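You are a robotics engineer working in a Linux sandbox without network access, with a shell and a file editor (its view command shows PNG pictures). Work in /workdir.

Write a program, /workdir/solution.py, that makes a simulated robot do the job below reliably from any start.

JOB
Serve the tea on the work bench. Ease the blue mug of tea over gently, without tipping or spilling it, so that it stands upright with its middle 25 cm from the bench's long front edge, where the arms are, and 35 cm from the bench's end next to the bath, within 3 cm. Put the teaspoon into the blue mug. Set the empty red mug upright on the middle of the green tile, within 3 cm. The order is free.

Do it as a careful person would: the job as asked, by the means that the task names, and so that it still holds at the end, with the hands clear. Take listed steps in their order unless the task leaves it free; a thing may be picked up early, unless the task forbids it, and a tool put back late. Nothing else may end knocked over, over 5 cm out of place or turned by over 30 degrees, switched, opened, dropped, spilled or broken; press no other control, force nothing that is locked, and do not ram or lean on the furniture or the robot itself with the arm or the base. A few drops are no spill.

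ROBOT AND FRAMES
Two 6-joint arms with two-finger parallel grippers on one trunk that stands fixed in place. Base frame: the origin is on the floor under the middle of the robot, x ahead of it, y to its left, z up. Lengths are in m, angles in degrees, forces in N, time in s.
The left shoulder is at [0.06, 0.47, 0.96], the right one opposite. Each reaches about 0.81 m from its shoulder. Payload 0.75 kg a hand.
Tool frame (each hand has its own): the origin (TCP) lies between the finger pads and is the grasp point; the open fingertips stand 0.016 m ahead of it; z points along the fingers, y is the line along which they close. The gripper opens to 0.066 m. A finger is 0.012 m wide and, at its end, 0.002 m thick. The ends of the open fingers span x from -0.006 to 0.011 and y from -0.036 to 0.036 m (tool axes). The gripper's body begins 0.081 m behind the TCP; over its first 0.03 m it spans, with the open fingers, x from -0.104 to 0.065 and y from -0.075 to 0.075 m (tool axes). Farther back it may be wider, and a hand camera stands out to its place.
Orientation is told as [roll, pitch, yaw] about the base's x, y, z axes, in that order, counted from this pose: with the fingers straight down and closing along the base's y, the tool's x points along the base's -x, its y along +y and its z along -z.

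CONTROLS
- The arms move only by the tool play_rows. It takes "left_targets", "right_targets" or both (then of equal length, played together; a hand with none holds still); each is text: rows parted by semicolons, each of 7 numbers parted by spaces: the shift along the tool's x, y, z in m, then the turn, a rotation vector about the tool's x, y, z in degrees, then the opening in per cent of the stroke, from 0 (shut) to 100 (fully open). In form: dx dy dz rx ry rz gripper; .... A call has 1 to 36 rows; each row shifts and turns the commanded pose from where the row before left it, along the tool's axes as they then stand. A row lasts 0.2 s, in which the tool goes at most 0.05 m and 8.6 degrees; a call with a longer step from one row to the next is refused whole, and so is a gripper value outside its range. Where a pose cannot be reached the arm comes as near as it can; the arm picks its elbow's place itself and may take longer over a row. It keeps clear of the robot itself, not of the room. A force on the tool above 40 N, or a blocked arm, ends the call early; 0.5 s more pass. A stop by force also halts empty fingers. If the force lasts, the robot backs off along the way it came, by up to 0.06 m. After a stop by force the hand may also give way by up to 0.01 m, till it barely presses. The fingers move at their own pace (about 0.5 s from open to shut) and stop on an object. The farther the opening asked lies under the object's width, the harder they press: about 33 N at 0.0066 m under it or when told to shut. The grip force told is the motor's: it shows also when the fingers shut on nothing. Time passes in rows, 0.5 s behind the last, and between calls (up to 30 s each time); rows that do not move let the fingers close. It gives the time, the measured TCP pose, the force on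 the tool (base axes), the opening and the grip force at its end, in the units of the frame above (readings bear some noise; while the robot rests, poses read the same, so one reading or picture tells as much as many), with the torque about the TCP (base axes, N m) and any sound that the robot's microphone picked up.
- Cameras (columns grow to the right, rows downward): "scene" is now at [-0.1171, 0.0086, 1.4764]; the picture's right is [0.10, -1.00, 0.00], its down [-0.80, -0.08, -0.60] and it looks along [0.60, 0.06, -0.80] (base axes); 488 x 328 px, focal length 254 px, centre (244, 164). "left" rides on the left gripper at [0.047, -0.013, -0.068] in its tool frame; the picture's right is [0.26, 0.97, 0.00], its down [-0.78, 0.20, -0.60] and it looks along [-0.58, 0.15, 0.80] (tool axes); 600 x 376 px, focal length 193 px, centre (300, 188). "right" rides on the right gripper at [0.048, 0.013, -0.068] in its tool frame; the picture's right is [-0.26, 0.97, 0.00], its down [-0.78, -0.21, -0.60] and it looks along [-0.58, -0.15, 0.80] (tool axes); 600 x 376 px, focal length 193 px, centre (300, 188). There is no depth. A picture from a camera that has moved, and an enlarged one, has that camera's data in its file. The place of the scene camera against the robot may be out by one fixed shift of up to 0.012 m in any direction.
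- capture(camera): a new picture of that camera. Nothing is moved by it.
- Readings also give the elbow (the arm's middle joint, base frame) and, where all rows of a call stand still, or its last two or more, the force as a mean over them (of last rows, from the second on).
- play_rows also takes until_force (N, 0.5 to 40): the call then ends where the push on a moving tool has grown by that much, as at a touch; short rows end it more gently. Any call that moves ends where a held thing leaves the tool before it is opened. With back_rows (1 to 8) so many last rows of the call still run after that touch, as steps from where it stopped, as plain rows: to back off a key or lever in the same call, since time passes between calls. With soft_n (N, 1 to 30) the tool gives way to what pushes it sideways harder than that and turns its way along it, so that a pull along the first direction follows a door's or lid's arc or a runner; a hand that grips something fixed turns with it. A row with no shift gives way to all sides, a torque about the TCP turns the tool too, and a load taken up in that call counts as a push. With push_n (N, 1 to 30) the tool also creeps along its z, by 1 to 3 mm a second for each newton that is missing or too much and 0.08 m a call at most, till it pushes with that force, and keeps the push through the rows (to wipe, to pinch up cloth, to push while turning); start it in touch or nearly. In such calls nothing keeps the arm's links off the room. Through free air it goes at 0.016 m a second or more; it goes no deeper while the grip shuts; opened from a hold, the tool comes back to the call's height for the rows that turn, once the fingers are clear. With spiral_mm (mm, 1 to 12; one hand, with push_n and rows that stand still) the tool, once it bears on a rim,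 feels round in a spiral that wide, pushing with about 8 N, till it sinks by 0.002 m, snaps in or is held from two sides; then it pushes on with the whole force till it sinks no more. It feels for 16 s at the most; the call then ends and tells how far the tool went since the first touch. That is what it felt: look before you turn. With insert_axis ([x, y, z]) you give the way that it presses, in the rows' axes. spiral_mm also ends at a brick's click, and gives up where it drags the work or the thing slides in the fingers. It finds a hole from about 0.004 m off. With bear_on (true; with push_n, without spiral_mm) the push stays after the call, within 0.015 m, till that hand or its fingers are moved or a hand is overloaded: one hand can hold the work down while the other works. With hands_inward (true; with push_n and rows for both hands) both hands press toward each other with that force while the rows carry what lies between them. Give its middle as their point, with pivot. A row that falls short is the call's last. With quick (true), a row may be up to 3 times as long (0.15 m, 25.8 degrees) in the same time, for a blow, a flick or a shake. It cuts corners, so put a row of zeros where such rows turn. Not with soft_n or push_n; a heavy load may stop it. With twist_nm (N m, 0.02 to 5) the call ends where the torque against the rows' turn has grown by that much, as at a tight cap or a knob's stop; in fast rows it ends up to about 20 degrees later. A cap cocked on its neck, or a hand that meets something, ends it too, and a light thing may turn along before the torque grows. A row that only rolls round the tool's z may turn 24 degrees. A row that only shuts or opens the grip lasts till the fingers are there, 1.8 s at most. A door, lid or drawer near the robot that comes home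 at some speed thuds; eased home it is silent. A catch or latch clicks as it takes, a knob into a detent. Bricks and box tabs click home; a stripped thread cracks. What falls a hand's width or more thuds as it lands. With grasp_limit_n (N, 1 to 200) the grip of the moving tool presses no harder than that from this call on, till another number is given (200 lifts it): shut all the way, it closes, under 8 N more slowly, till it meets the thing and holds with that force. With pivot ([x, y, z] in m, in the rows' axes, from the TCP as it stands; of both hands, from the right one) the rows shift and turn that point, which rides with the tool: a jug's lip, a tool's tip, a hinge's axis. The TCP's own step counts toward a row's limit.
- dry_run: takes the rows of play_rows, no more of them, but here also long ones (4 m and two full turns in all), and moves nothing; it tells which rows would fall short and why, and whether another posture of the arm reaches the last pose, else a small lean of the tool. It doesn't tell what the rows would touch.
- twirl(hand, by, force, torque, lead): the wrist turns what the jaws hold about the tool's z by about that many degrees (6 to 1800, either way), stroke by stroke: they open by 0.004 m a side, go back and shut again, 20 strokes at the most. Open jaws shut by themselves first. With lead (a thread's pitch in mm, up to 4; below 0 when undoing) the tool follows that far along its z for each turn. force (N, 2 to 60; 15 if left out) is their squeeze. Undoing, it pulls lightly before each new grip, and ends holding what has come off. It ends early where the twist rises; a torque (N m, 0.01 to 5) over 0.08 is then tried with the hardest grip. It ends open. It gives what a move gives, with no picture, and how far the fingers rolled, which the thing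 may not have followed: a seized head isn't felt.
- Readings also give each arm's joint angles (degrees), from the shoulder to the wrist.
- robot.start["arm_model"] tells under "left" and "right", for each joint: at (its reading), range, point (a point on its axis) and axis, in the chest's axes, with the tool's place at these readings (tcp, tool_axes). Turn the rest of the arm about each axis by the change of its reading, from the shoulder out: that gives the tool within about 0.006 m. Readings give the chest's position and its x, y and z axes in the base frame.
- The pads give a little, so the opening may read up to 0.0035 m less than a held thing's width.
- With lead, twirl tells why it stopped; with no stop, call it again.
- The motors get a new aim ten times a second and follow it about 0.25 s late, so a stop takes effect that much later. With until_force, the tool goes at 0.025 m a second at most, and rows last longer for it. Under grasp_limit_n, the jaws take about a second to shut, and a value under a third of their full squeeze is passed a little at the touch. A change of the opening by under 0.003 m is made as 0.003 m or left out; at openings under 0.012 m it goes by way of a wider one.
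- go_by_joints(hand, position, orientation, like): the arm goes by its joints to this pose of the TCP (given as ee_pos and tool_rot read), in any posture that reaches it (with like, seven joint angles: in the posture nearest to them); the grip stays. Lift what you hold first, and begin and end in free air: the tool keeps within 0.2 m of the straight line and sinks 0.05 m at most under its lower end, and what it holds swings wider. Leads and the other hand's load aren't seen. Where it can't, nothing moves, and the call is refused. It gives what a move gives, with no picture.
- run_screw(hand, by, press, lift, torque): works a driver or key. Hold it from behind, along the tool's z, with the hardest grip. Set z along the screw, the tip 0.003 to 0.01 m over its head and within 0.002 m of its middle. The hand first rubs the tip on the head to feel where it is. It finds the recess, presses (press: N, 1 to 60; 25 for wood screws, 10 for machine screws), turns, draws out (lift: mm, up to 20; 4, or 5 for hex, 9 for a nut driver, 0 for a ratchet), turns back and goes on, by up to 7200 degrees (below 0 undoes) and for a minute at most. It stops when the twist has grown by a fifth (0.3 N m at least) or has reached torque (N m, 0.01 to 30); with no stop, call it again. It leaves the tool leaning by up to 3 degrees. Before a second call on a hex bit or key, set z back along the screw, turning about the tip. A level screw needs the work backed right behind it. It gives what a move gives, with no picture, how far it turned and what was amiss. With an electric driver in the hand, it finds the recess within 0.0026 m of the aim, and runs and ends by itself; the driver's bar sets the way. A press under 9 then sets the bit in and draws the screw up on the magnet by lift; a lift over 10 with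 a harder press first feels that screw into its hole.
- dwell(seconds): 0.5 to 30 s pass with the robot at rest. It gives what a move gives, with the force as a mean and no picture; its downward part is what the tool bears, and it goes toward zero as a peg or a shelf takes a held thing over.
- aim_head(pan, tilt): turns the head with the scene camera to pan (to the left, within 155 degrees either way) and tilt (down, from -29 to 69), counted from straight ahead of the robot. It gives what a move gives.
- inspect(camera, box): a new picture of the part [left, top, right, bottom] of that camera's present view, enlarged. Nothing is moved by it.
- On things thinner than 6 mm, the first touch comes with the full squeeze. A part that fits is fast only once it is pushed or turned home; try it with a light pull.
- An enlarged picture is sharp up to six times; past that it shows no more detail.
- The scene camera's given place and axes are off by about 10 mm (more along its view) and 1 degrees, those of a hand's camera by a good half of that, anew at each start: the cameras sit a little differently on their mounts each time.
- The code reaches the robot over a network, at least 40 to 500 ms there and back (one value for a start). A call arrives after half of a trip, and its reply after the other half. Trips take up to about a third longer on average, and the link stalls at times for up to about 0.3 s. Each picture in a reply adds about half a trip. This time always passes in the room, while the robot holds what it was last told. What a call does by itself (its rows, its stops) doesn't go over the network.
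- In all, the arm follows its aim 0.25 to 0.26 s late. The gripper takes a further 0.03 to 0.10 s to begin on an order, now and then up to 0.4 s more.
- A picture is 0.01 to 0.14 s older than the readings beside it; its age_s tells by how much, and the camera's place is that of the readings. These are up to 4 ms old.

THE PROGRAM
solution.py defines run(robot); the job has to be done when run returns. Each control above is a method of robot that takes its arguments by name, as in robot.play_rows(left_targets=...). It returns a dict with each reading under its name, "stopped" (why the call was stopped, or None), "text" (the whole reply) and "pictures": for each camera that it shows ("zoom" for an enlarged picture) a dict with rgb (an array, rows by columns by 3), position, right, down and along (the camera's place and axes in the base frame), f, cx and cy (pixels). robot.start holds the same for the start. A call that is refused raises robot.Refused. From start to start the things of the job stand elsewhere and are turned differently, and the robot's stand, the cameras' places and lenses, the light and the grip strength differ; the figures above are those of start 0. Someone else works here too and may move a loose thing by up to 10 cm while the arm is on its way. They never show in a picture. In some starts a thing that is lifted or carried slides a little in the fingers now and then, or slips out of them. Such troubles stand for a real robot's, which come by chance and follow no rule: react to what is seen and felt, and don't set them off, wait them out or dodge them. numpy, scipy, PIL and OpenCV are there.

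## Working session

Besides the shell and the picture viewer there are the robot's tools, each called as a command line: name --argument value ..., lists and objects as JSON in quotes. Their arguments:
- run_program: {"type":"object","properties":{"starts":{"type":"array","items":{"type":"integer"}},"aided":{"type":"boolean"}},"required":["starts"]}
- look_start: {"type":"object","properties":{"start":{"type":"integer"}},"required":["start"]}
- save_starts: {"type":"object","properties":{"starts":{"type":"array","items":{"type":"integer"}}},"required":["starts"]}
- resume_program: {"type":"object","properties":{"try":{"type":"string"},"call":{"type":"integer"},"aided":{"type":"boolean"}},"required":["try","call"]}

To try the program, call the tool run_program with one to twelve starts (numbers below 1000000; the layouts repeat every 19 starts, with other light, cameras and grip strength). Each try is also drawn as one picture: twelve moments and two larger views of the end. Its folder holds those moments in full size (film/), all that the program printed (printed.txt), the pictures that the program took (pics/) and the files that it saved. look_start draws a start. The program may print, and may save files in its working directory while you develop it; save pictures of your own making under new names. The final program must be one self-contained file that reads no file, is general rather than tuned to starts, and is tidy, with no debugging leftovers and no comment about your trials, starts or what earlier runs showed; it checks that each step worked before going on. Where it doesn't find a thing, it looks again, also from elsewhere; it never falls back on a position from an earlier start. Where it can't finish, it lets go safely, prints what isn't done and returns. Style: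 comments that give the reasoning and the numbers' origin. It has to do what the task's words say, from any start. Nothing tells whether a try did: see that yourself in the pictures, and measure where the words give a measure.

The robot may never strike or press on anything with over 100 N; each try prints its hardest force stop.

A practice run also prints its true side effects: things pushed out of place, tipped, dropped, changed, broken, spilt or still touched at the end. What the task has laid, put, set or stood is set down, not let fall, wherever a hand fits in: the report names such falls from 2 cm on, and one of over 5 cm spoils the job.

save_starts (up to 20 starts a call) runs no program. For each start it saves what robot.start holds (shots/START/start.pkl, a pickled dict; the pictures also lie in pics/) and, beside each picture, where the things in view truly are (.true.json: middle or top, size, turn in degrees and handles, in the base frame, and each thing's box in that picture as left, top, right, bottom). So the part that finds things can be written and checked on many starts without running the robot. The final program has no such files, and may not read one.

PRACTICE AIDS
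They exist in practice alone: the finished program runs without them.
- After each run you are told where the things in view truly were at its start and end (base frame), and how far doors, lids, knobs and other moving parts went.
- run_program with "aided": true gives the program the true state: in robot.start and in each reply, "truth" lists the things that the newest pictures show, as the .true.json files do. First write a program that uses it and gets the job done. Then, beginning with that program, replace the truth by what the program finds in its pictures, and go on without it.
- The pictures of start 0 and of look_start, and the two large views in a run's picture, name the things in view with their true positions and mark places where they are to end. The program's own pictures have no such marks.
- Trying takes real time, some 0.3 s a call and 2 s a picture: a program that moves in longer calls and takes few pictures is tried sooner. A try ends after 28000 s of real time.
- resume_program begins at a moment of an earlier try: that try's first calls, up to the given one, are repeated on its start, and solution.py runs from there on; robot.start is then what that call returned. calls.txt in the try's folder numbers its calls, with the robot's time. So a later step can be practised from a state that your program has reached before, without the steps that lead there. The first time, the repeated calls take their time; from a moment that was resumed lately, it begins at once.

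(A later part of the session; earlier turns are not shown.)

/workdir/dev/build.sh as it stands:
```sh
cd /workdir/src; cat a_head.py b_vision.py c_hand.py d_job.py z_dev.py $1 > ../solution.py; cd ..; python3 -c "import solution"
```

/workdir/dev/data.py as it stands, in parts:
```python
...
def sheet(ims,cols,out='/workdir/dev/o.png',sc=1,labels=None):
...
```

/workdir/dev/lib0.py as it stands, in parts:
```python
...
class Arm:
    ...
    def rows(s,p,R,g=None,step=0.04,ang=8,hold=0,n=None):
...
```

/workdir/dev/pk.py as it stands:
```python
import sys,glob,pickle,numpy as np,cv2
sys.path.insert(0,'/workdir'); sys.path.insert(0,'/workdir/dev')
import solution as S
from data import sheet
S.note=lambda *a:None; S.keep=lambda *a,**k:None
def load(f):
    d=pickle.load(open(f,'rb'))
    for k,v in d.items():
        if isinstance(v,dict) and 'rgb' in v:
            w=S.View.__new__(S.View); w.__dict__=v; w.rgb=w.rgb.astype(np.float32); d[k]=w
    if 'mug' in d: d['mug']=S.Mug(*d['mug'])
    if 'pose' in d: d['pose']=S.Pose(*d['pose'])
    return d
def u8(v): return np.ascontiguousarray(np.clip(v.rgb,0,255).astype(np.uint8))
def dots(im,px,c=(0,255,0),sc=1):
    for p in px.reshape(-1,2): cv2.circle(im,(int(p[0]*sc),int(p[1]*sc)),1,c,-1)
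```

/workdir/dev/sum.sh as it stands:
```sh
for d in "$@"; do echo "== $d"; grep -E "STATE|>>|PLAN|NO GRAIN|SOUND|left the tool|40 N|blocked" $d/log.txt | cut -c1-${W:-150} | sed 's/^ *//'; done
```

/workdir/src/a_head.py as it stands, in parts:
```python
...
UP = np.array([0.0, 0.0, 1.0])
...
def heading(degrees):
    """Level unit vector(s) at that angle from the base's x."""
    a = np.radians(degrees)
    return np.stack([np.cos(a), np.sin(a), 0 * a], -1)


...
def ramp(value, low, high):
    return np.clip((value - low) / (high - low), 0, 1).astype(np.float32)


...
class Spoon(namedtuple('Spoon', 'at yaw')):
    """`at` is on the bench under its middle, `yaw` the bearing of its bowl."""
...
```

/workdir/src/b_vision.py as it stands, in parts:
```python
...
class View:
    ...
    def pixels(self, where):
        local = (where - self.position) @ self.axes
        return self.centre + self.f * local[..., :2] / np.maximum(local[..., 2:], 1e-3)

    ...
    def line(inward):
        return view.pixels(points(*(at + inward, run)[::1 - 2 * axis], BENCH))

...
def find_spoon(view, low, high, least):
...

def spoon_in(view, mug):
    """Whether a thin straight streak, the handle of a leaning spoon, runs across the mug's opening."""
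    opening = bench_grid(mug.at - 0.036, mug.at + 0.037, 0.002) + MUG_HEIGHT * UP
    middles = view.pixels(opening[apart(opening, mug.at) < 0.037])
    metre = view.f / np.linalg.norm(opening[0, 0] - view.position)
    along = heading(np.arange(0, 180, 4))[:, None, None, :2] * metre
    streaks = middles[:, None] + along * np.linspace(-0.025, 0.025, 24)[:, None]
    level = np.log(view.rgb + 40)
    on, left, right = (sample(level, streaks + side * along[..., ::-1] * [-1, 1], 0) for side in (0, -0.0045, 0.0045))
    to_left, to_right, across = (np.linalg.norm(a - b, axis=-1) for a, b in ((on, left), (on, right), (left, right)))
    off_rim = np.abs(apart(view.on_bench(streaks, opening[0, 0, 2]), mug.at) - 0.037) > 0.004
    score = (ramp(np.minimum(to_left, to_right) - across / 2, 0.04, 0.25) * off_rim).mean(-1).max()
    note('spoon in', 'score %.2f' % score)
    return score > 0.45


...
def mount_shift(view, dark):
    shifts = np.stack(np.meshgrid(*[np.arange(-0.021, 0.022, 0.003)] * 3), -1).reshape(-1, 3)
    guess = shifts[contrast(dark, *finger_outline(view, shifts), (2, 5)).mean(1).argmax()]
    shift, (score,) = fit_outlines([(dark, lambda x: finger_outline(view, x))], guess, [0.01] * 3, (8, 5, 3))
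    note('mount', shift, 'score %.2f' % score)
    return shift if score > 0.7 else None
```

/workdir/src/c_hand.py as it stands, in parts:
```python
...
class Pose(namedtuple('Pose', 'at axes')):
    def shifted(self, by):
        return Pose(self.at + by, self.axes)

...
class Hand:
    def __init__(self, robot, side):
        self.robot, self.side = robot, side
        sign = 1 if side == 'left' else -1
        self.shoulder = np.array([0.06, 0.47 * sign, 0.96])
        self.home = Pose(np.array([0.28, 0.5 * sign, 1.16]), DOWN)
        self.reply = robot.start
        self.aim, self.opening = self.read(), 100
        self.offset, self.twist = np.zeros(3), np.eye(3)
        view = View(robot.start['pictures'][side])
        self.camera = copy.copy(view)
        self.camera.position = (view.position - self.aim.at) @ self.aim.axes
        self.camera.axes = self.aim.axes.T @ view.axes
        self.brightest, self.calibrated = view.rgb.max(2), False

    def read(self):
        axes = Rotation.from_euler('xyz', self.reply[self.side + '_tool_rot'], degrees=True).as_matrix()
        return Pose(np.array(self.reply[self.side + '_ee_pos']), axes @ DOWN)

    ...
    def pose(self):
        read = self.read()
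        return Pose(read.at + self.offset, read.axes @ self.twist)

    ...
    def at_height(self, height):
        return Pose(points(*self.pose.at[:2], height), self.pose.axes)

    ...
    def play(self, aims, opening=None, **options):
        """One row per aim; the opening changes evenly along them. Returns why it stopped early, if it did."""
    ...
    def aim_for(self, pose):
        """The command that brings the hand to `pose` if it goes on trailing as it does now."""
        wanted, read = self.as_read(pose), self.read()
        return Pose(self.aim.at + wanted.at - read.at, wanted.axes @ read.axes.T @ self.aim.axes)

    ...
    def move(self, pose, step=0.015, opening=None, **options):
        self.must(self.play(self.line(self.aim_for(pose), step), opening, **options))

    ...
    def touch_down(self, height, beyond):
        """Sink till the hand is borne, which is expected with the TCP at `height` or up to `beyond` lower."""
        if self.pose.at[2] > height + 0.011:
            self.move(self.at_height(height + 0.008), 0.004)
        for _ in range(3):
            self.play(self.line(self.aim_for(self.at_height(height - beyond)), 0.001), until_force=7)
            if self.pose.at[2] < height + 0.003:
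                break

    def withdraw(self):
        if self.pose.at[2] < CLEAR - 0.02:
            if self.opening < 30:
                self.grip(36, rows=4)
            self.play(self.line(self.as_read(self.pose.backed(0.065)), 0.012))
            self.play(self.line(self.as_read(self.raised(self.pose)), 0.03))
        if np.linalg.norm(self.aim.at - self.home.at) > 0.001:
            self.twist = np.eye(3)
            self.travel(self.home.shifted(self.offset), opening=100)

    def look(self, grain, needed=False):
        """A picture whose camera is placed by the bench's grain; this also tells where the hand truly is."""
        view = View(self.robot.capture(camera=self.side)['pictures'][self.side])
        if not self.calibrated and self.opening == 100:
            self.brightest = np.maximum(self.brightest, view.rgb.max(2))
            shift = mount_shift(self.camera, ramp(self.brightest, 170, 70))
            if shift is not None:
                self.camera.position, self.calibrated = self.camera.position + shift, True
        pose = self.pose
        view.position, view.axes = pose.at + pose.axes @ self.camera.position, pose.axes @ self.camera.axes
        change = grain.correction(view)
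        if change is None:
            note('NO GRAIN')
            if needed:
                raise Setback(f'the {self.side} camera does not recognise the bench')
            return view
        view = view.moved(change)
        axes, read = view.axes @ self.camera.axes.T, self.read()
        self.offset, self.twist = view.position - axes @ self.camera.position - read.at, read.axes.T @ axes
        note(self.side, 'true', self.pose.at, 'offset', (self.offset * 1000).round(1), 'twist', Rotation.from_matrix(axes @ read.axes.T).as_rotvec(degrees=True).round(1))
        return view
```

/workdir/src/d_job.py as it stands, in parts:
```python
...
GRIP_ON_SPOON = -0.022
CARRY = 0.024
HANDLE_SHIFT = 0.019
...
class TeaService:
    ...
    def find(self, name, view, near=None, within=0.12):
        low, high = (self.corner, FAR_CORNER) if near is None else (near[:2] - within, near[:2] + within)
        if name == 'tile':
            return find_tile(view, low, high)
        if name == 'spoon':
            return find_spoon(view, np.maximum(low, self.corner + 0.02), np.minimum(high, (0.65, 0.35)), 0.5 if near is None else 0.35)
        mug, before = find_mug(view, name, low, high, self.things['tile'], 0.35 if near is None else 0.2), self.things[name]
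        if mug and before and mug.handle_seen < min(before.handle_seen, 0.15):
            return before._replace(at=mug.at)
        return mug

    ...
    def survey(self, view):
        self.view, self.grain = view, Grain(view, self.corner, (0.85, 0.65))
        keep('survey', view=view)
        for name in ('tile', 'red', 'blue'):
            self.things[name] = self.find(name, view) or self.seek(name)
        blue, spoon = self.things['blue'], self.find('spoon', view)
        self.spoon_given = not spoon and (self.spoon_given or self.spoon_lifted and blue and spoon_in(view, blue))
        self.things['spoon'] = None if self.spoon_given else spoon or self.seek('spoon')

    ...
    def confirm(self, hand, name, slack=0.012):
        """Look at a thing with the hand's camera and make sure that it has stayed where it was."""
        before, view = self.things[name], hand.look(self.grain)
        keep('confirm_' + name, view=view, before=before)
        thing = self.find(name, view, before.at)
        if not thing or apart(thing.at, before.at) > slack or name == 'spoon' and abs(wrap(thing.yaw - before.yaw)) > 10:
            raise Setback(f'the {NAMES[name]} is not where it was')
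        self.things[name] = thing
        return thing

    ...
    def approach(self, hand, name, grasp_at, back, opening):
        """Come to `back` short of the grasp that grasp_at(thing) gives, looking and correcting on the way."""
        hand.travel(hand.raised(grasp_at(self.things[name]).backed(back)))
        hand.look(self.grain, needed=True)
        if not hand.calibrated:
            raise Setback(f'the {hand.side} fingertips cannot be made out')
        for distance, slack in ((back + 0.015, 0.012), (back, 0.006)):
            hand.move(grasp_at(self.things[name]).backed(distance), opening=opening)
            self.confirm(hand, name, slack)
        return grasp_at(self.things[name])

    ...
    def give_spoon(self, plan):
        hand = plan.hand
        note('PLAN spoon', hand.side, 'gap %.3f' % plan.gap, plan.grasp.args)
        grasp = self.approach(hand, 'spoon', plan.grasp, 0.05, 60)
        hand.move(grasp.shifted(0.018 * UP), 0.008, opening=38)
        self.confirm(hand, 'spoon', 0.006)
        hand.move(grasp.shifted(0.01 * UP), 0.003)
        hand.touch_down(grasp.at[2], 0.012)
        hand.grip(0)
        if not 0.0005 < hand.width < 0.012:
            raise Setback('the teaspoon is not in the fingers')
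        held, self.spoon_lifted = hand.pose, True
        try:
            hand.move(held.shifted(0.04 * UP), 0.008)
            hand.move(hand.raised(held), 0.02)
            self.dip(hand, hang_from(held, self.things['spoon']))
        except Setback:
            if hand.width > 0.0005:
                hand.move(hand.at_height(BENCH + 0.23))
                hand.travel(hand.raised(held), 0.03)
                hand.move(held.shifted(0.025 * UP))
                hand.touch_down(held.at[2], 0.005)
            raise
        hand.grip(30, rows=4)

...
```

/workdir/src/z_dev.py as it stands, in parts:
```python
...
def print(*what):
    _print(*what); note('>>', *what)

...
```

```bash
cd /workdir; W=130 sh dev/sum.sh runs/014_*; for s in 6 7 8 9 10 11; do echo == $s; grep -E "spoon in|hang|mount|   spoon \[" runs/014_start$s/log.txt | cut -c1-140; done
```

```text
== runs/014_start10
STATE ['red', 'blue', 'spoon'] red 0.281 blue 0.261
PLAN red left [-19.3083   1.      25.    ] gap 0.067 [0.6244 0.2087 0.867 ] -5.820418835976199 0
STATE ['blue', 'spoon'] red 0.020 blue 0.261
PLAN blue left [-180.   45.] gap 0.039 [ 0.55   -0.1258  0.86  ] -45 0
STATE ['spoon'] red 0.020 blue 0.013
PLAN spoon right gap 0.166 (0, 18)
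STATE [] red 0.020 blue 0.010
>> The tea is served.
== runs/014_start11
STATE ['red', 'blue', 'spoon'] red 0.213 blue 0.102
PLAN red left [-43.824   1.     15.   ] gap 0.145 [0.591  0.1999 0.867 ] 16.23116462866642 0
>> Setback: the red mug is not where it was
STATE ['red', 'blue', 'spoon'] red 0.249 blue 0.102
PLAN red left [-43.7205   1.      15.    ] gap 0.186 [0.5909 0.1997 0.867 ] 16.128173325392225 0
STATE ['blue', 'spoon'] red 0.016 blue 0.102
PLAN blue right [-178.   45.] gap 0.043 [ 0.5201 -0.1293  0.86  ] 0 0
STATE ['spoon'] red 0.016 blue 0.013
PLAN spoon right gap 0.060 (0, 18)
STATE [] red 0.016 blue 0.013
>> The tea is served.
== runs/014_start6
STATE ['red', 'blue', 'spoon'] red 0.147 blue 0.156
PLAN red left [-30.5148  -1.      15.    ] gap 0.068 [0.5756 0.208  0.867 ] 3.1284295064056664 0
STATE ['blue', 'spoon'] red 0.018 blue 0.156
PLAN blue right [-178.   45.] gap 0.055 [ 0.5062 -0.12    0.86  ] 0 0
STATE ['spoon'] red 0.018 blue 0.013
PLAN spoon right gap 0.119 (0, 18)
>> Setback: the teaspoon is not where it was
STATE ['spoon'] red 0.018 blue 0.012
PLAN spoon right gap 0.151 (0, 18)
STATE ['spoon'] red 0.018 blue 0.015
>> Not done: the teaspoon in the blue mug
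== runs/014_start7
STATE ['red', 'blue', 'spoon'] red 0.169 blue 0.093
PLAN red left [-43.7209   1.      25.    ] gap 0.194 [0.5707 0.1429 0.867 ] 10.460040507890568 0
STATE ['blue', 'spoon'] red 0.016 blue 0.093
PLAN blue right [-178.   45.] gap 0.062 [ 0.5013 -0.1858  0.86  ] 0 0
STATE ['spoon'] red 0.016 blue 0.014
PLAN spoon right gap 0.086 (0, 18)
STATE [] red 0.016 blue 0.014
>> The tea is served.
== runs/014_start8
STATE ['red', 'blue', 'spoon'] red 0.183 blue 0.183
PLAN red left [-22.6351   1.      15.    ] gap 0.086 [0.433  0.1768 0.867 ] -15.977688652802982 0
STATE ['blue', 'spoon'] red 0.012 blue 0.183
PLAN spoon right gap 0.140 (0, 18)
>> Setback: the right fingertips cannot be made out
STATE ['blue', 'spoon'] red 0.012 blue 0.183
PLAN spoon right gap 0.140 (0, 18)
>> Setback: the right fingertips cannot be made out
STATE ['blue', 'spoon'] red 0.012 blue 0.183
PLAN spoon right gap 0.140 (0, 18)
>> Setback: the right fingertips cannot be made out
STATE ['blue', 'spoon'] red 0.012 blue 0.183
PLAN blue right [-178.   45.] gap 0.032 [ 0.4566 -0.1667  0.86  ] -15 0
STATE ['spoon'] red 0.012 blue 0.013
PLAN spoon right gap 0.017 (0, 18)
STATE [] red 0.012 blue 0.013
>> The tea is served.
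== runs/014_start9
STATE ['red', 'blue', 'spoon'] red 0.184 blue 0.158
PLAN red left [-7.9068  1.     15.    ] gap 0.090 [0.4925 0.2551 0.867 ] -18.70455794529647 0
>> Setback: the red mug is not where it was
STATE ['red', 'blue', 'spoon'] red 0.179 blue 0.158
PLAN red left [-5.177  1.    15.   ] gap 0.089 [0.4919 0.2535 0.867 ] -21.432385569159777 0
STATE ['blue', 'spoon'] red 0.017 blue 0.158
PLAN blue left [178.  45.] gap 0.050 [ 0.4944 -0.0766  0.86  ] -30 0
STATE ['spoon'] red 0.017 blue 0.011
PLAN spoon right gap 0.113 (0, 18)
STATE [] red 0.017 blue 0.011
>> The tea is served.
== 6
   spoon [ 0.4139 -0.3111 99.496 ] score 0.70
   mount [-0.0021 -0.0016  0.0002] score 0.97
   left t 44.4 30 rows aim [0.5672 0.1672 0.9287] lag [ 0. -1. 18.] [ 0.4  0.1 -0.5] F [21.1, -13.6, 11.5] w 0.0044 stopped in row 15 (left 
   spoon [ 0.414  -0.3111 99.4783] score 0.71
   mount [ 0.0016  0.0116 -0.0107] score 0.96
   spoon [ 0.4139 -0.3112 99.4821] score 0.71
   spoon [ 0.4171 -0.3097 96.9144] score 0.46
   spoon [ 0.4934 -0.3599 94.6912] score 0.29
   spoon [ 0.4931 -0.3616 96.029 ] score 0.57
   spoon [ 0.4916 -0.3622 95.7538] score 0.46
   spoon [ 0.4922 -0.3636 95.1782] score 0.50
   spoon [ 0.4918 -0.3611 95.6326] score 0.36
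   right t 140.1 22 rows aim [ 0.4944 -0.4006  0.8624] lag [ 3.  3. 15.] [-0.  -1.  -0.1] F [1.2, 0.7, 0.8] w 0.0246 stopped in row 18 (righ
   hang from Hang(tip=array([-0.0906, -0.    ,  0.0327]), droop=np.float64(18.231124038425886))
   hang [-0.0845  0.      0.0257] 3 score 0.59
   spoon [  0.66    -0.1118 178.8968] score 0.51
   >> Not done: the teaspoon in the blue mug
== 7
   spoon [  0.3533  -0.3998 274.1667] score 0.62
   mount [-0.0015  0.002   0.0065] score 0.91
   left t 43.7 27 rows aim [0.6049 0.1816 0.9377] lag [-2. -1. 19.] [ 0.8  0.5 -0.1] F [-0.5, -0.5, -2.2] w 0.0043 stopped in row 5 (left ha
   left t 44.9 23 rows aim [0.6049 0.1816 0.9342] lag [-3. -1. 21.] [-0.   0.1 -0. ] F [5.9, -3.3, 1.3] w 0.0043 stopped in row 3 (left hand
   left t 47.9 21 rows aim [0.6049 0.1816 0.9338] lag [-2. -1. 18.] [-0.  -0.5 -0.1] F [-10.7, 4.2, -4.5] w 0.0043 stopped in row 10 (left h
   spoon [  0.3531  -0.3995 274.0678] score 0.62
   mount [ 0.  0. -0.] score 0.79
   spoon [  0.3531  -0.3994 274.0392] score 0.62
   spoon [  0.3529  -0.3977 273.6667] score 0.66
   spoon [  0.3525  -0.3976 273.4702] score 0.65
   spoon [  0.3535  -0.3977 273.6247] score 0.57
   right t 119.4 23 rows aim [ 0.3553 -0.3687  0.8597] lag [ 4.  5. 18.] [-0.7  0.9  0.1] F [3.6, 2.6, 3.1] w 0.0245 stopped in row 16 (righ
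   hang from Hang(tip=array([-0.0868,  0.    ,  0.0327]), droop=np.float64(18.126807426414473))
   hang [-0.0897  0.      0.0359] 21 score 0.56
   spoon [ 0.6341  0.0581 -2.0957] score 0.30
   spoon in score 0.72
== 8
   spoon [  0.2846  -0.1893 132.5929] score 0.84
   mount [-0.006   0.0027  0.0014] score 0.96
   left t 49.6 31 rows aim [0.4586 0.1864 0.9283] lag [ 1.  0. 19.] [ 0.1 -0.6  0.1] F [-0.8, 0.8, -0.3] w 0.0043 stopped in row 21 (left ha
   spoon [  0.2846  -0.1893 132.4575] score 0.84
   mount [ 0.0015 -0.0002 -0.0004] score 0.66
   spoon [  0.2846  -0.1893 132.4639] score 0.84
   mount [ 0.0015 -0.0002 -0.0004] score 0.66
   spoon [  0.2846  -0.1894 132.5253] score 0.84
   mount [ 0.0015 -0.0002 -0.0004] score 0.66
   spoon [  0.2845  -0.1892 132.5517] score 0.84
   mount [ 0.0016 -0.0001 -0.0006] score 0.70
   mount [ 0.0018  0.0002 -0.0012] score 0.93
   spoon [  0.2846  -0.1892 132.4454] score 0.84
   spoon [  0.2866  -0.1909 131.9161] score 0.63
   spoon [  0.2859  -0.1902 132.0127] score 0.67
   spoon [  0.2876  -0.1926 132.2346] score 0.50
   right t 174.8 23 rows aim [ 0.3065 -0.2243  0.857 ] lag [-2. -1. 20.] [ 0.8 -0.7 -0.1] F [-1.2, -1.9, 0.2] w 0.0254 stopped in row 14 (ri
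   hang from Hang(tip=array([-0.0835, -0.    ,  0.0325]), droop=np.float64(18.038049016513845))
   hang [-0.0877  0.      0.0359] 21 score 0.53
   spoon [  0.6435   0.207  174.092 ] score 0.33
   spoon in score 0.75
== 9
   spoon [  0.4481  -0.2762 112.7941] score 0.79
   mount [ 0.006   0.0001 -0.0059] score 0.96
   spoon [  0.4481  -0.2762 112.8198] score 0.79
   left t 65.2 30 rows aim [0.5242 0.2728 0.9265] lag [ 1. -0. 19.] [ 0.5 -0.   0. ] F [-2.2, 1.0, -1.5] w 0.0038 stopped in row 16 (left ha
   spoon [  0.4482  -0.2764 112.7151] score 0.79
   mount [-0.0044 -0.0023  0.0035] score 0.99
   spoon [  0.4482  -0.2761 112.7284] score 0.79
   spoon [  0.4488  -0.2772 112.7068] score 0.73
   spoon [  0.4491  -0.2772 112.662 ] score 0.73
   spoon [  0.4491  -0.2782 112.9374] score 0.51
   right t 151.8 22 rows aim [ 0.4749 -0.3067  0.865 ] lag [ 1.  0. 14.] [ 0.6 -0.5  0.3] F [-4.3, -1.1, -1.1] w 0.0248 stopped in row 15 (r
   hang from Hang(tip=array([-0.0871,  0.    ,  0.0321]), droop=np.float64(17.786634299222033))
   hang [-0.0897  0.      0.0359] 21 score 0.60
   spoon [  0.4165   0.2164 125.5307] score 0.25
   spoon in score 0.70
== 10
   spoon [  0.3888  -0.3441 335.7915] score 0.64
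   mount [-0.0008 -0.0066  0.0042] score 0.79
   left t 42.8 28 rows aim [0.6504 0.2282 0.934 ] lag [-1.  1. 22.] [ 0.   0.7 -0.2] F [-23.2, 9.6, -8.3] w 0.0047 stopped in row 4 (left ha
   left t 44.4 26 rows aim [0.6504 0.2282 0.9305] lag [-1.  0. 28.] [0.2 0.1 0. ] F [-26.0, 10.5, -8.9] w 0.0047 stopped in row 5 (left hand
   left t 46.2 28 rows aim [0.6504 0.2282 0.9271] lag [-1.  0. 30.] [0.  0.1 0.1] F [-25.8, 9.9, -9.1] w 0.0047 stopped in row 6 (left hand)
   spoon [  0.3889  -0.3441 335.8241] score 0.64
   spoon [  0.3882  -0.3438 335.6904] score 0.63
   mount [-0.013  -0.0031  0.0097] score 0.93
   spoon [  0.3864  -0.3436 335.567 ] score 0.57
   spoon [  0.3869  -0.3437 335.3044] score 0.57
   spoon [  0.3884  -0.3439 335.0041] score 0.47
   right t 126.5 23 rows aim [ 0.3665 -0.3484  0.8587] lag [ 2.  3. 18.] [-1.3  0.4  0.5] F [-0.4, 1.7, 2.6] w 0.0251 stopped in row 15 (rig
   hang from Hang(tip=array([-0.0892,  0.    ,  0.0338]), droop=np.float64(17.815652135388397))
   hang [-0.0817  0.      0.0359] 21 score 0.57
   spoon [  0.6139  -0.1835 169.872 ] score 0.29
   spoon in score 0.82
== 11
   spoon [  0.377   -0.2449 133.0564] score 0.82
   mount [0.0006 0.0079 0.0024] score 0.98
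   spoon [  0.3769  -0.2448 133.1295] score 0.82
   left t 56.5 31 rows aim [0.5994 0.2317 0.9315] lag [-3. -0. 30.] [0.6 0.8 0.2] F [-27.3, 11.1, -10.1] w 0.0048 stopped in row 3 (left han
   left t 58.5 29 rows aim [0.5994 0.2317 0.9322] lag [-3.  0. 29.] [-0.   0.2 -0.1] F [-26.9, 10.8, -10.1] w 0.0048 stopped in row 7 (left 
   left t 61.0 29 rows aim [0.5994 0.2317 0.9315] lag [-3. -0. 30.] [ 0.1 -0.1 -0.1] F [-26.8, 10.8, -10.8] w 0.0048 stopped in row 10 (left
   spoon [  0.377   -0.2448 133.1622] score 0.82
   mount [ 0.0054 -0.0014 -0.0091] score 0.95
   spoon [  0.377   -0.2448 133.1203] score 0.81
   spoon [  0.3792  -0.2461 132.7532] score 0.63
   spoon [  0.3791  -0.2458 132.776 ] score 0.62
   spoon [  0.3789  -0.2462 133.4901] score 0.47
   right t 126.7 21 rows aim [ 0.3808 -0.2679  0.8627] lag [ 3.  3. 14.] [ 0.6 -0.1  0.1] F [-0.5, -0.2, -0.4] w 0.0252 stopped in row 15 (r
   hang from Hang(tip=array([-0.0865, -0.    ,  0.0339]), droop=np.float64(18.24587966392795))
   hang [-0.0877  0.      0.0359] 21 score 0.61
   spoon [  0.4935   0.1951 263.8698] score 0.26
   spoon in score 0.76
```

View /workdir/runs/014_start11/film.png

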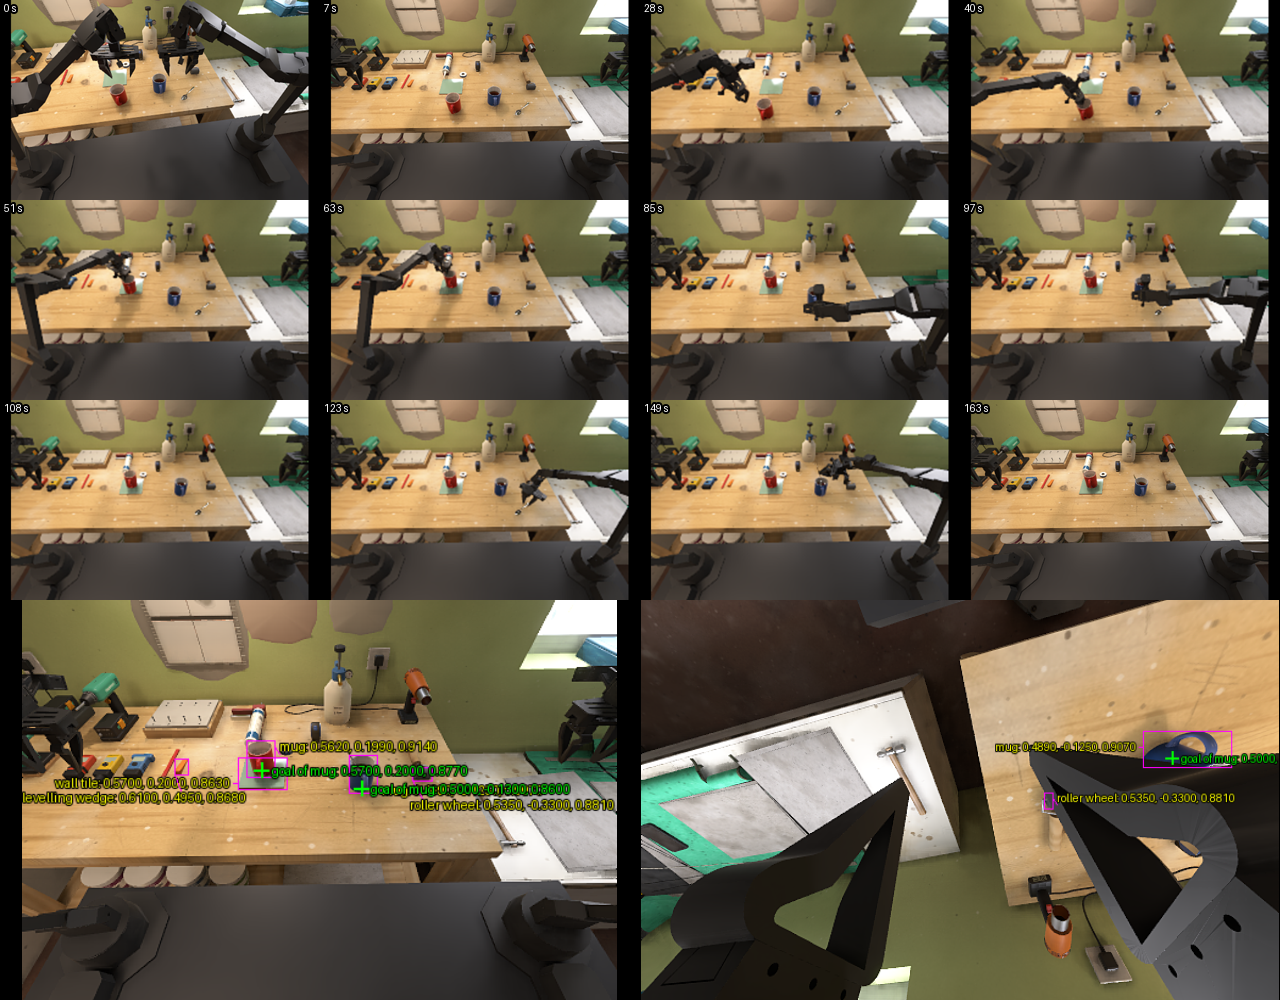

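```bash
cd /workdir; for s in 10 11 7 6; do echo == $s; n=$(grep -n "rows aim.*stopped in row" runs/014_start$s/log.txt | head -1 | cut -d: -f1); sed -n "$((n-12)),$((n+12))p" runs/014_start$s/log.txt | grep -E "rows aim|TRUE" | cut -c1-165; done
```

```text
== 10
   left t 27.7 5 rows aim [0.4139 0.3765 0.9615] lag [ -4.   1. -13.] [ 0.7  1.7 -0. ] F [1.1, -0.1, -12.3] w 0.0047 
   left t 28.9 3 rows aim [0.4185 0.3754 0.9774] lag [ -5.   1. -14.] [0.8 2.  0.1] F [1.5, -0.9, -10.9] w 0.0047 
   left t 31.0 7 rows aim [0.4399 0.3622 0.9774] lag [-4.  1. -3.] [ 0.4  0.3 -0.4] F [-11.5, 4.2, -6.1] w 0.0047 
   left t 33.0 7 rows aim [0.4949 0.3269 0.9658] lag [-4.  2. -4.] [0.3 0.5 0. ] F [-12.7, 4.4, -5.6] w 0.0047 
   left t 35.1 7 rows aim [0.5656 0.2815 0.9666] lag [-3.  2. -5.] [ 0.4  0.5 -0.3] F [-16.3, 6.8, -5.4] w 0.0047 
   left t 37.1 7 rows aim [0.6249 0.2444 0.9676] lag [-1.  2. -5.] [ 0.2  0.5 -0.4] F [-21.9, 8.8, -7.1] w 0.0047 
   left t 39.1 7 rows aim [0.6503 0.2275 0.9684] lag [-1.  1. -6.] [ 0.2  0.6 -0.4] F [-27.8, 11.5, -8.9] w 0.0047 
   left t 40.0 1 rows aim [0.6504 0.2282 0.969 ] lag [-1.  0. -7.] [ 0.1  0.7 -0.3] F [-21.2, 7.7, -6.1] w 0.0047 
   TRUE mug (0.615, 0.199, 0.929) 178.0 2 [0.879, 0.979]
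   left t 41.2 2 rows aim [0.6504 0.2282 0.9619] lag [-0.  0. -4.] [ 0.1  0.5 -0.3] F [1.8, -0.8, 2.9] w 0.0047 
   left t 42.8 28 rows aim [0.6504 0.2282 0.934 ] lag [-1.  1. 22.] [ 0.   0.7 -0.2] F [-23.2, 9.6, -8.3] w 0.0047 stopped in row 4 (left hand): the force on the too
   left t 44.4 26 rows aim [0.6504 0.2282 0.9305] lag [-1.  0. 28.] [0.2 0.1 0. ] F [-26.0, 10.5, -8.9] w 0.0047 stopped in row 5 (left hand): the force on the tool 
== 11
   left t 41.8 2 rows aim [0.362  0.2192 0.9371] lag [0. 0. 5.] [ 0.4 -0.8 -0.3] F [1.3, -0.3, 6.8] w 0.005 
   left t 43.4 5 rows aim [0.362  0.2192 0.9611] lag [ -4.   3. -12.] [ 0.5  1.8 -0. ] F [-2.5, 2.9, -12.8] w 0.005 
   left t 44.7 4 rows aim [0.366  0.2165 0.9789] lag [ -3.   2. -15.] [ 0.4  2.3 -0.2] F [1.8, -0.2, -12.9] w 0.005 
   left t 46.7 7 rows aim [0.3926 0.218  0.9789] lag [-4.  1. -1.] [0.4 0.3 0.2] F [-13.4, 8.5, -8.3] w 0.0048 
   left t 48.7 7 rows aim [0.4617 0.2223 0.9649] lag [-4.  1. -3.] [0.6 0.2 0.2] F [-15.7, 8.9, -7.0] w 0.0048 
   left t 50.7 7 rows aim [0.5385 0.2273 0.967 ] lag [-5. -0. -4.] [0.8 0.6 0.3] F [-19.8, 9.5, -7.8] w 0.0048 
   left t 52.7 7 rows aim [0.592  0.2305 0.9682] lag [-3. -1. -4.] [0.8 0.6 0.3] F [-27.3, 11.1, -9.1] w 0.0048 
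   left t 54.0 4 rows aim [0.5994 0.2317 0.9676] lag [-4. -0. -4.] [0.6 0.7 0.2] F [-27.6, 10.9, -9.7] w 0.0048 
   TRUE mug (0.563, 0.195, 0.926) -163.0 2 [0.876, 0.976]
   left t 55.3 2 rows aim [0.5994 0.2317 0.9618] lag [-1. -1.  1.] [0.6 0.2 0.2] F [-2.2, 0.7, 1.3] w 0.0048 
   left t 56.5 31 rows aim [0.5994 0.2317 0.9315] lag [-3. -0. 30.] [0.6 0.8 0.2] F [-27.3, 11.1, -10.1] w 0.0048 stopped in row 3 (left hand): the force on the tool
== 7
   left t 28.9 2 rows aim [0.4444 0.1686 0.9412] lag [-1.  2.  4.] [ 0.3 -0.3 -0.1] F [-7.9, 7.1, -0.1] w 0.005 
   left t 30.6 5 rows aim [0.4444 0.1686 0.9644] lag [ -3.   2. -12.] [ 0.4  1.4 -0. ] F [-4.7, 4.7, -10.4] w 0.0046 
   left t 32.1 3 rows aim [0.4465 0.1687 0.9799] lag [ -4.   1. -20.] [ 0.6  2.3 -0.1] F [7.0, -3.9, -7.3] w 0.0046 
   left t 33.2 2 rows aim [0.4475 0.1696 0.9877] lag [ -4.   1. -20.] [ 0.6  2.4 -0.2] F [1.9, -0.5, -12.4] w 0.0046 
   left t 35.3 7 rows aim [0.4838 0.172  0.9877] lag [-4.  1. -1.] [0.6 0.2 0.1] F [-13.7, 8.5, -8.0] w 0.0046 
   left t 37.5 7 rows aim [0.5592 0.177  0.9687] lag [-4.  2. -2.] [ 0.6  0.4 -0.1] F [-18.2, 11.0, -6.8] w 0.0046 
   left t 39.7 7 rows aim [0.6039 0.1782 0.9701] lag [-4. -1. -3.] [0.9 0.6 0.2] F [-22.9, 10.2, -8.3] w 0.0046 
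   left t 40.6 1 rows aim [0.6049 0.1816 0.9708] lag [-3. -3. -5.] [0.9 0.5 0.2] F [8.6, -4.6, 2.5] w 0.0043 
   TRUE mug (0.565, 0.141, 0.93) -165.0 3 [0.879, 0.98]
   left t 42.1 2 rows aim [0.6049 0.1816 0.9645] lag [-2. -1. -4.] [0.8 0.4 0. ] F [7.0, -3.2, 3.0] w 0.0043 
   left t 43.7 27 rows aim [0.6049 0.1816 0.9377] lag [-2. -1. 19.] [ 0.8  0.5 -0.1] F [-0.5, -0.5, -2.2] w 0.0043 stopped in row 5 (left hand): the force on the too
   left t 44.9 23 rows aim [0.6049 0.1816 0.9342] lag [-3. -1. 21.] [-0.   0.1 -0. ] F [5.9, -3.3, 1.3] w 0.0043 stopped in row 3 (left hand): the force on the tool 
   left t 47.9 21 rows aim [0.6049 0.1816 0.9338] lag [-2. -1. 18.] [-0.  -0.5 -0.1] F [-10.7, 4.2, -4.5] w 0.0043 stopped in row 10 (left hand): the force on the to
   left t 49.8 5 rows aim [0.6049 0.1816 0.9516] lag [-1. -1.  3.] [-0.1  0.1 -0. ] F [3.0, -1.1, 1.8] w 0.0276 
   left t 50.9 2 rows aim [0.6049 0.1816 0.9516] lag [-1. -1.  3.] [-0.1  0.1 -0. ] F [2.1, -0.1, 1.1] w 0.0276 
   left t 52.8 6 rows aim [0.5802 0.1949 1.013 ] lag [ -1.  -2. -16.] [ 0.1  1.9 -0.1] F [3.7, -2.0, -7.0] w 0.0276 
   left t 54.1 2 rows aim [0.5789 0.1927 1.0554] lag [-2.  2.  7.] [-0.  -0.6 -0.1] F [-21.3, 11.6, -9.1] w 0.0276 
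   left t 57.2 12 rows aim [0.28 0.5  1.16] lag [ 3. -1.  3.] [ 0.4 -0.6 -0.1] F [9.7, 0.4, 7.6] w 0.066 
   TRUE mug (0.565, 0.144, 0.914) -165.0 0 [0.867, 0.962]
   TRUE wall tile (0.57, 0.15, 0.863) 180.0 0 [0.86, 0.867]
== 6
   left t 27.4 3 rows aim [0.4243 0.2113 0.9362] lag [-1. -2.  3.] [ 0.7 -0.4 -0.2] F [-3.4, 0.9, 2.8] w 0.0044 
   left t 28.5 2 rows aim [0.4243 0.2113 0.9362] lag [-1. -2.  3.] [ 0.7 -0.4 -0.2] F [-4.0, 1.6, 3.6] w 0.0044 
   left t 30.2 5 rows aim [0.4243 0.2113 0.96  ] lag [ -5.   1. -15.] [ 0.8  1.8 -0.1] F [-4.7, 2.5, -11.2] w 0.0044 
   left t 31.8 4 rows aim [0.4279 0.2086 0.978 ] lag [ -3.   1. -18.] [ 0.7  2.6 -0.4] F [-1.2, 1.2, -12.1] w 0.0044 
   left t 32.7 1 rows aim [0.4263 0.2087 0.9812] lag [ -1.   0. -13.] [ 0.5  1.8 -0.4] F [16.1, -10.6, 0.0] w 0.0044 
   left t 34.9 7 rows aim [0.4676 0.1962 0.9812] lag [-4.  1. -3.] [ 0.7  0.7 -0.2] F [-16.7, 8.6, -8.7] w 0.0044 
   left t 37.0 7 rows aim [0.5458 0.1725 0.9716] lag [-3. -0. -4.] [ 0.5  0.5 -0.2] F [-22.4, 13.6, -9.2] w 0.0044 
   left t 38.7 5 rows aim [0.5672 0.1672 0.9724] lag [-2. -1. -4.] [ 0.6  0.7 -0.3] F [-27.1, 15.5, -10.2] w 0.0044 
   TRUE mug (0.564, 0.195, 0.937) -178.0 3 [0.886, 0.988]
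   left t 40.5 4 rows aim [0.5672 0.1672 0.958 ] lag [-1. -2.  1.] [ 0.5  0.2 -0.4] F [5.8, -3.3, 5.1] w 0.0044 
   left t 44.4 30 rows aim [0.5672 0.1672 0.9287] lag [ 0. -1. 18.] [ 0.4  0.1 -0.5] F [21.1, -13.6, 11.5] w 0.0044 stopped in row 15 (left hand): the force on the t
   left t 46.5 5 rows aim [0.5672 0.1672 0.9463] lag [-1.  1.  0.] [0.  0.5 0.5] F [-7.3, 4.1, -2.4] w 0.0283 
   left t 47.6 2 rows aim [0.5672 0.1672 0.9463] lag [-1.  1.  0.] [0.  0.5 0.5] F [-6.2, 4.7, -2.1] w 0.0283 
   left t 49.5 6 rows aim [0.5508 0.1758 1.0093] lag [  1.   0. -17.] [0.1 2.1 0.2] F [-3.3, 2.2, -10.2] w 0.0283 
   left t 50.6 2 rows aim [0.5342 0.1864 1.0528] lag [  2.  -2. -15.] [0.1 2.2 0.3] F [-2.7, 1.7, -10.0] w 0.0283 
   left t 53.5 11 rows aim [0.28 0.5  1.16] lag [5. 4. 3.] [ 0.7 -0.1  0.8] F [7.5, 0.7, 4.0] w 0.066 
   TRUE mug (0.565, 0.196, 0.914) -177.0 0 [0.867, 0.962]
```

```bash
cd /workdir; cat > dev/t_down.py <<'E'
import re,glob,sys,numpy as np
for f in sorted(glob.glob('runs/%s_*/log.txt'%sys.argv[1])):
    L=open(f).read().split('\n'); rows=[]
    for i,l in enumerate(L):
        m=re.search(r'left t .* aim \[(.*?)\] lag \[(.*?)\].* w ([\d.]+)',l)
        if m: rows.append((i,float(m[1].split()[2])+float(m[2].split()[2])/1000,float(m[3])))
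    held=[r for r in rows if .003<r[2]<.006]
    if not held: continue
    z0=held[1][1]
    tr=[(i,l) for i,l in enumerate(L) if held[0][0]<i<held[-1][0] and 'TRUE mug' in l]
    if not tr: continue
    i,l=tr[-1]; zc=float(re.search(r'\((.*?)\)',l)[1].split(',')[2])
    zr=[r for r in held if r[0]<i][-1][1]
    touch=zr-(zc-.9143)
    print(f[5:17],'expected %.4f true touch %.4f diff %.1f; released %.1f above'%(z0+.007,touch,1000*(touch-z0-.007),1000*(held[-1][1]-touch)), l.split(')')[1])
E
python3 dev/t_down.py '01[34]'
```

```text
013_start1/l expected 0.9491 true touch 0.9497 diff 0.6; released 0.6 above  169.0 1 [0.886, 0.983]
013_start16/ expected 0.9475 true touch 0.9465 diff -1.0; released 0.9 above  -171.0 0 [0.883, 0.979]
013_start2/l expected 0.9478 true touch 0.9466 diff -1.2; released 1.6 above  177.0 3 [0.883, 0.982]
013_start3/l expected 0.9500 true touch 0.9502 diff 0.2; released 0.0 above  -167.0 1 [0.885, 0.982]
013_start4/l expected 0.9507 true touch 0.9557 diff 5.0; released 1.2 above  -151.0 4 [0.873, 0.977]
013_start5/l expected 0.9496 true touch 0.9490 diff -0.6; released 1.2 above  -155.0 1 [0.882, 0.98]
014_start10/ expected 0.9478 true touch 0.9473 diff -0.5; released 9.8 above  178.0 2 [0.879, 0.979]
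014_start11/ expected 0.9491 true touch 0.9519 diff 2.8; released 9.6 above  -163.0 2 [0.876, 0.976]
014_start6/l expected 0.9462 true touch 0.9457 diff -0.5; released 1.0 above  -178.0 3 [0.886, 0.988]
014_start7/l expected 0.9522 true touch 0.9501 diff -2.1; released 1.7 above  -165.0 3 [0.879, 0.98]
014_start8/l expected 0.9484 true touch 0.9446 diff -3.8; released 2.7 above  164.0 3 [0.883, 0.985]
014_start9/l expected 0.9454 true touch 0.9443 diff -1.1; released 1.2 above  152.0 1 [0.885, 0.982]
```

```bash
cd /workdir/src; python3 - <<'E'
s=open('c_hand.py').read()
a=s.index("        if self.pose.at[2] > height + 0.011:"); b=s.index("    def withdraw")
s=s[:a]+'''        for above in (0.007, 0.001):
            self.move(self.at_height(height + above), 0.003)
        self.play(self.line(self.aim_for(self.at_height(height - beyond)), 0.001), until_force=7)

'''+s[b:]
s=s.replace("self.brightest, self.calibrated = view.rgb.max(2), False","self.brightest, self.finger_fit = view.rgb.max(2), 0")
s=s.replace('''        if not self.calibrated and self.opening == 100:
            self.brightest = np.maximum(self.brightest, view.rgb.max(2))
            shift = mount_shift(self.camera, ramp(self.brightest, 170, 70))
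            if shift is not None:
                self.camera.position, self.calibrated = self.camera.position + shift, True
''','''        if self.finger_fit < 0.9 and self.opening == 100:
            self.brightest = np.maximum(self.brightest, view.rgb.max(2))
            shift, fit = mount_shift(self.camera, ramp(self.brightest, 170, 70))
            if fit > max(self.finger_fit, 0.55):
                self.camera.position, self.finger_fit = self.camera.position + shift, fit
''')
open('c_hand.py','w').write(s)
s=open('b_vision.py').read()
s=s.replace("    return shift if score > 0.7 else None","    return shift, score")
s=s.replace("def spoon_in(view, mug):\n    \"\"\"Whether a thin","def spoon_in(view, mug):\n    \"\"\"How clearly, from 0 to 1, a thin").replace("    return score > 0.45\n","    return score\n")
open('b_vision.py','w').write(s)
s=open('d_job.py').read()
s=s.replace("if not hand.calibrated:","if not hand.finger_fit:")
s=s.replace("self.spoon_given = not spoon and (self.spoon_given or self.spoon_lifted and blue and spoon_in(view, blue))",
"streak = spoon_in(view, blue) if blue and self.spoon_lifted else 0\n        self.spoon_given = streak > 0.55 or not spoon and (streak > 0.4 or self.spoon_given)")
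s=s.replace("        hand.move(grasp.shifted(0.01 * UP), 0.003)\n","        hand.move(grasp.shifted(0.012 * UP), 0.003)\n")
s=s.replace("CARRY = 0.024","CARRY = 0.026")
open('d_job.py','w').write(s)
E
sh ../dev/build.sh; cd ../dev; cat > t_sp.py <<'E'
from pk import *
out=[]
S.note=lambda *a: out.append(' '.join(str(np.round(x,3)) if isinstance(x,np.ndarray) else str(x) for x in a))
ims=[];lab=[]
for f in sorted(glob.glob(f'../runs/{sys.argv[1]}/confirm_spoon_*.pkl')):
    d=load(f); v=d['view']; b=S.Spoon(*d['before']); out.clear()
    m=S.find_spoon(v,b.at[:2]-.12,b.at[:2]+.12,.0)
    im=u8(v)
    dots(im,v.pixels(m.at+np.linspace(-.07,.07,8)[:,None]*S.heading(m.yaw)+.005*S.UP))
    ims.append(im[:260,150:450]); lab.append(f.split('/')[2][9:]+f[-8:-4]+out[-1][-5:])
for f in sorted(glob.glob(f'../runs/{sys.argv[1]}/held_*.pkl')+glob.glob(f'../runs/{sys.argv[1]}/down_*.pkl')):
    v=load(f)['view']; im=u8(v); ims.append(cv2.resize(im,None,fx=260/im.shape[0],fy=260/im.shape[0])[:,:300]); lab.append(f[-12:-4])
sheet(ims,5,labels=lab,sc=1)
E
python3 t_sp.py 014_start6
```

```text
(no output)
```

View /workdir/dev/o.png

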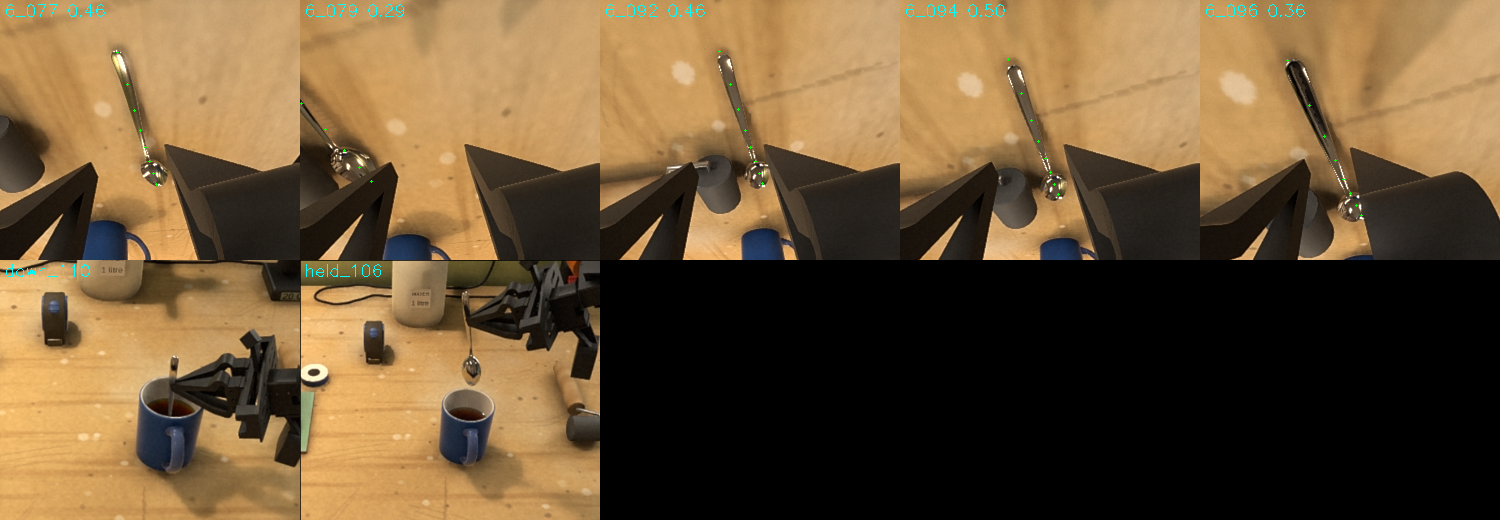

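```bash
cd /workdir/src; python3 - <<'E'
s=open('d_job.py').read()
s=s.replace("0.5 if near is None else 0.35)","0.5 if near is None else 0.22)")
s=s.replace("thing = self.find(name, view, before.at)\n","thing = self.find(name, view, before.at, 0.03 if name == 'spoon' else 0.12)\n")
open('d_job.py','w').write(s)
E
sh ../dev/build.sh
```

```text
(no output)
```

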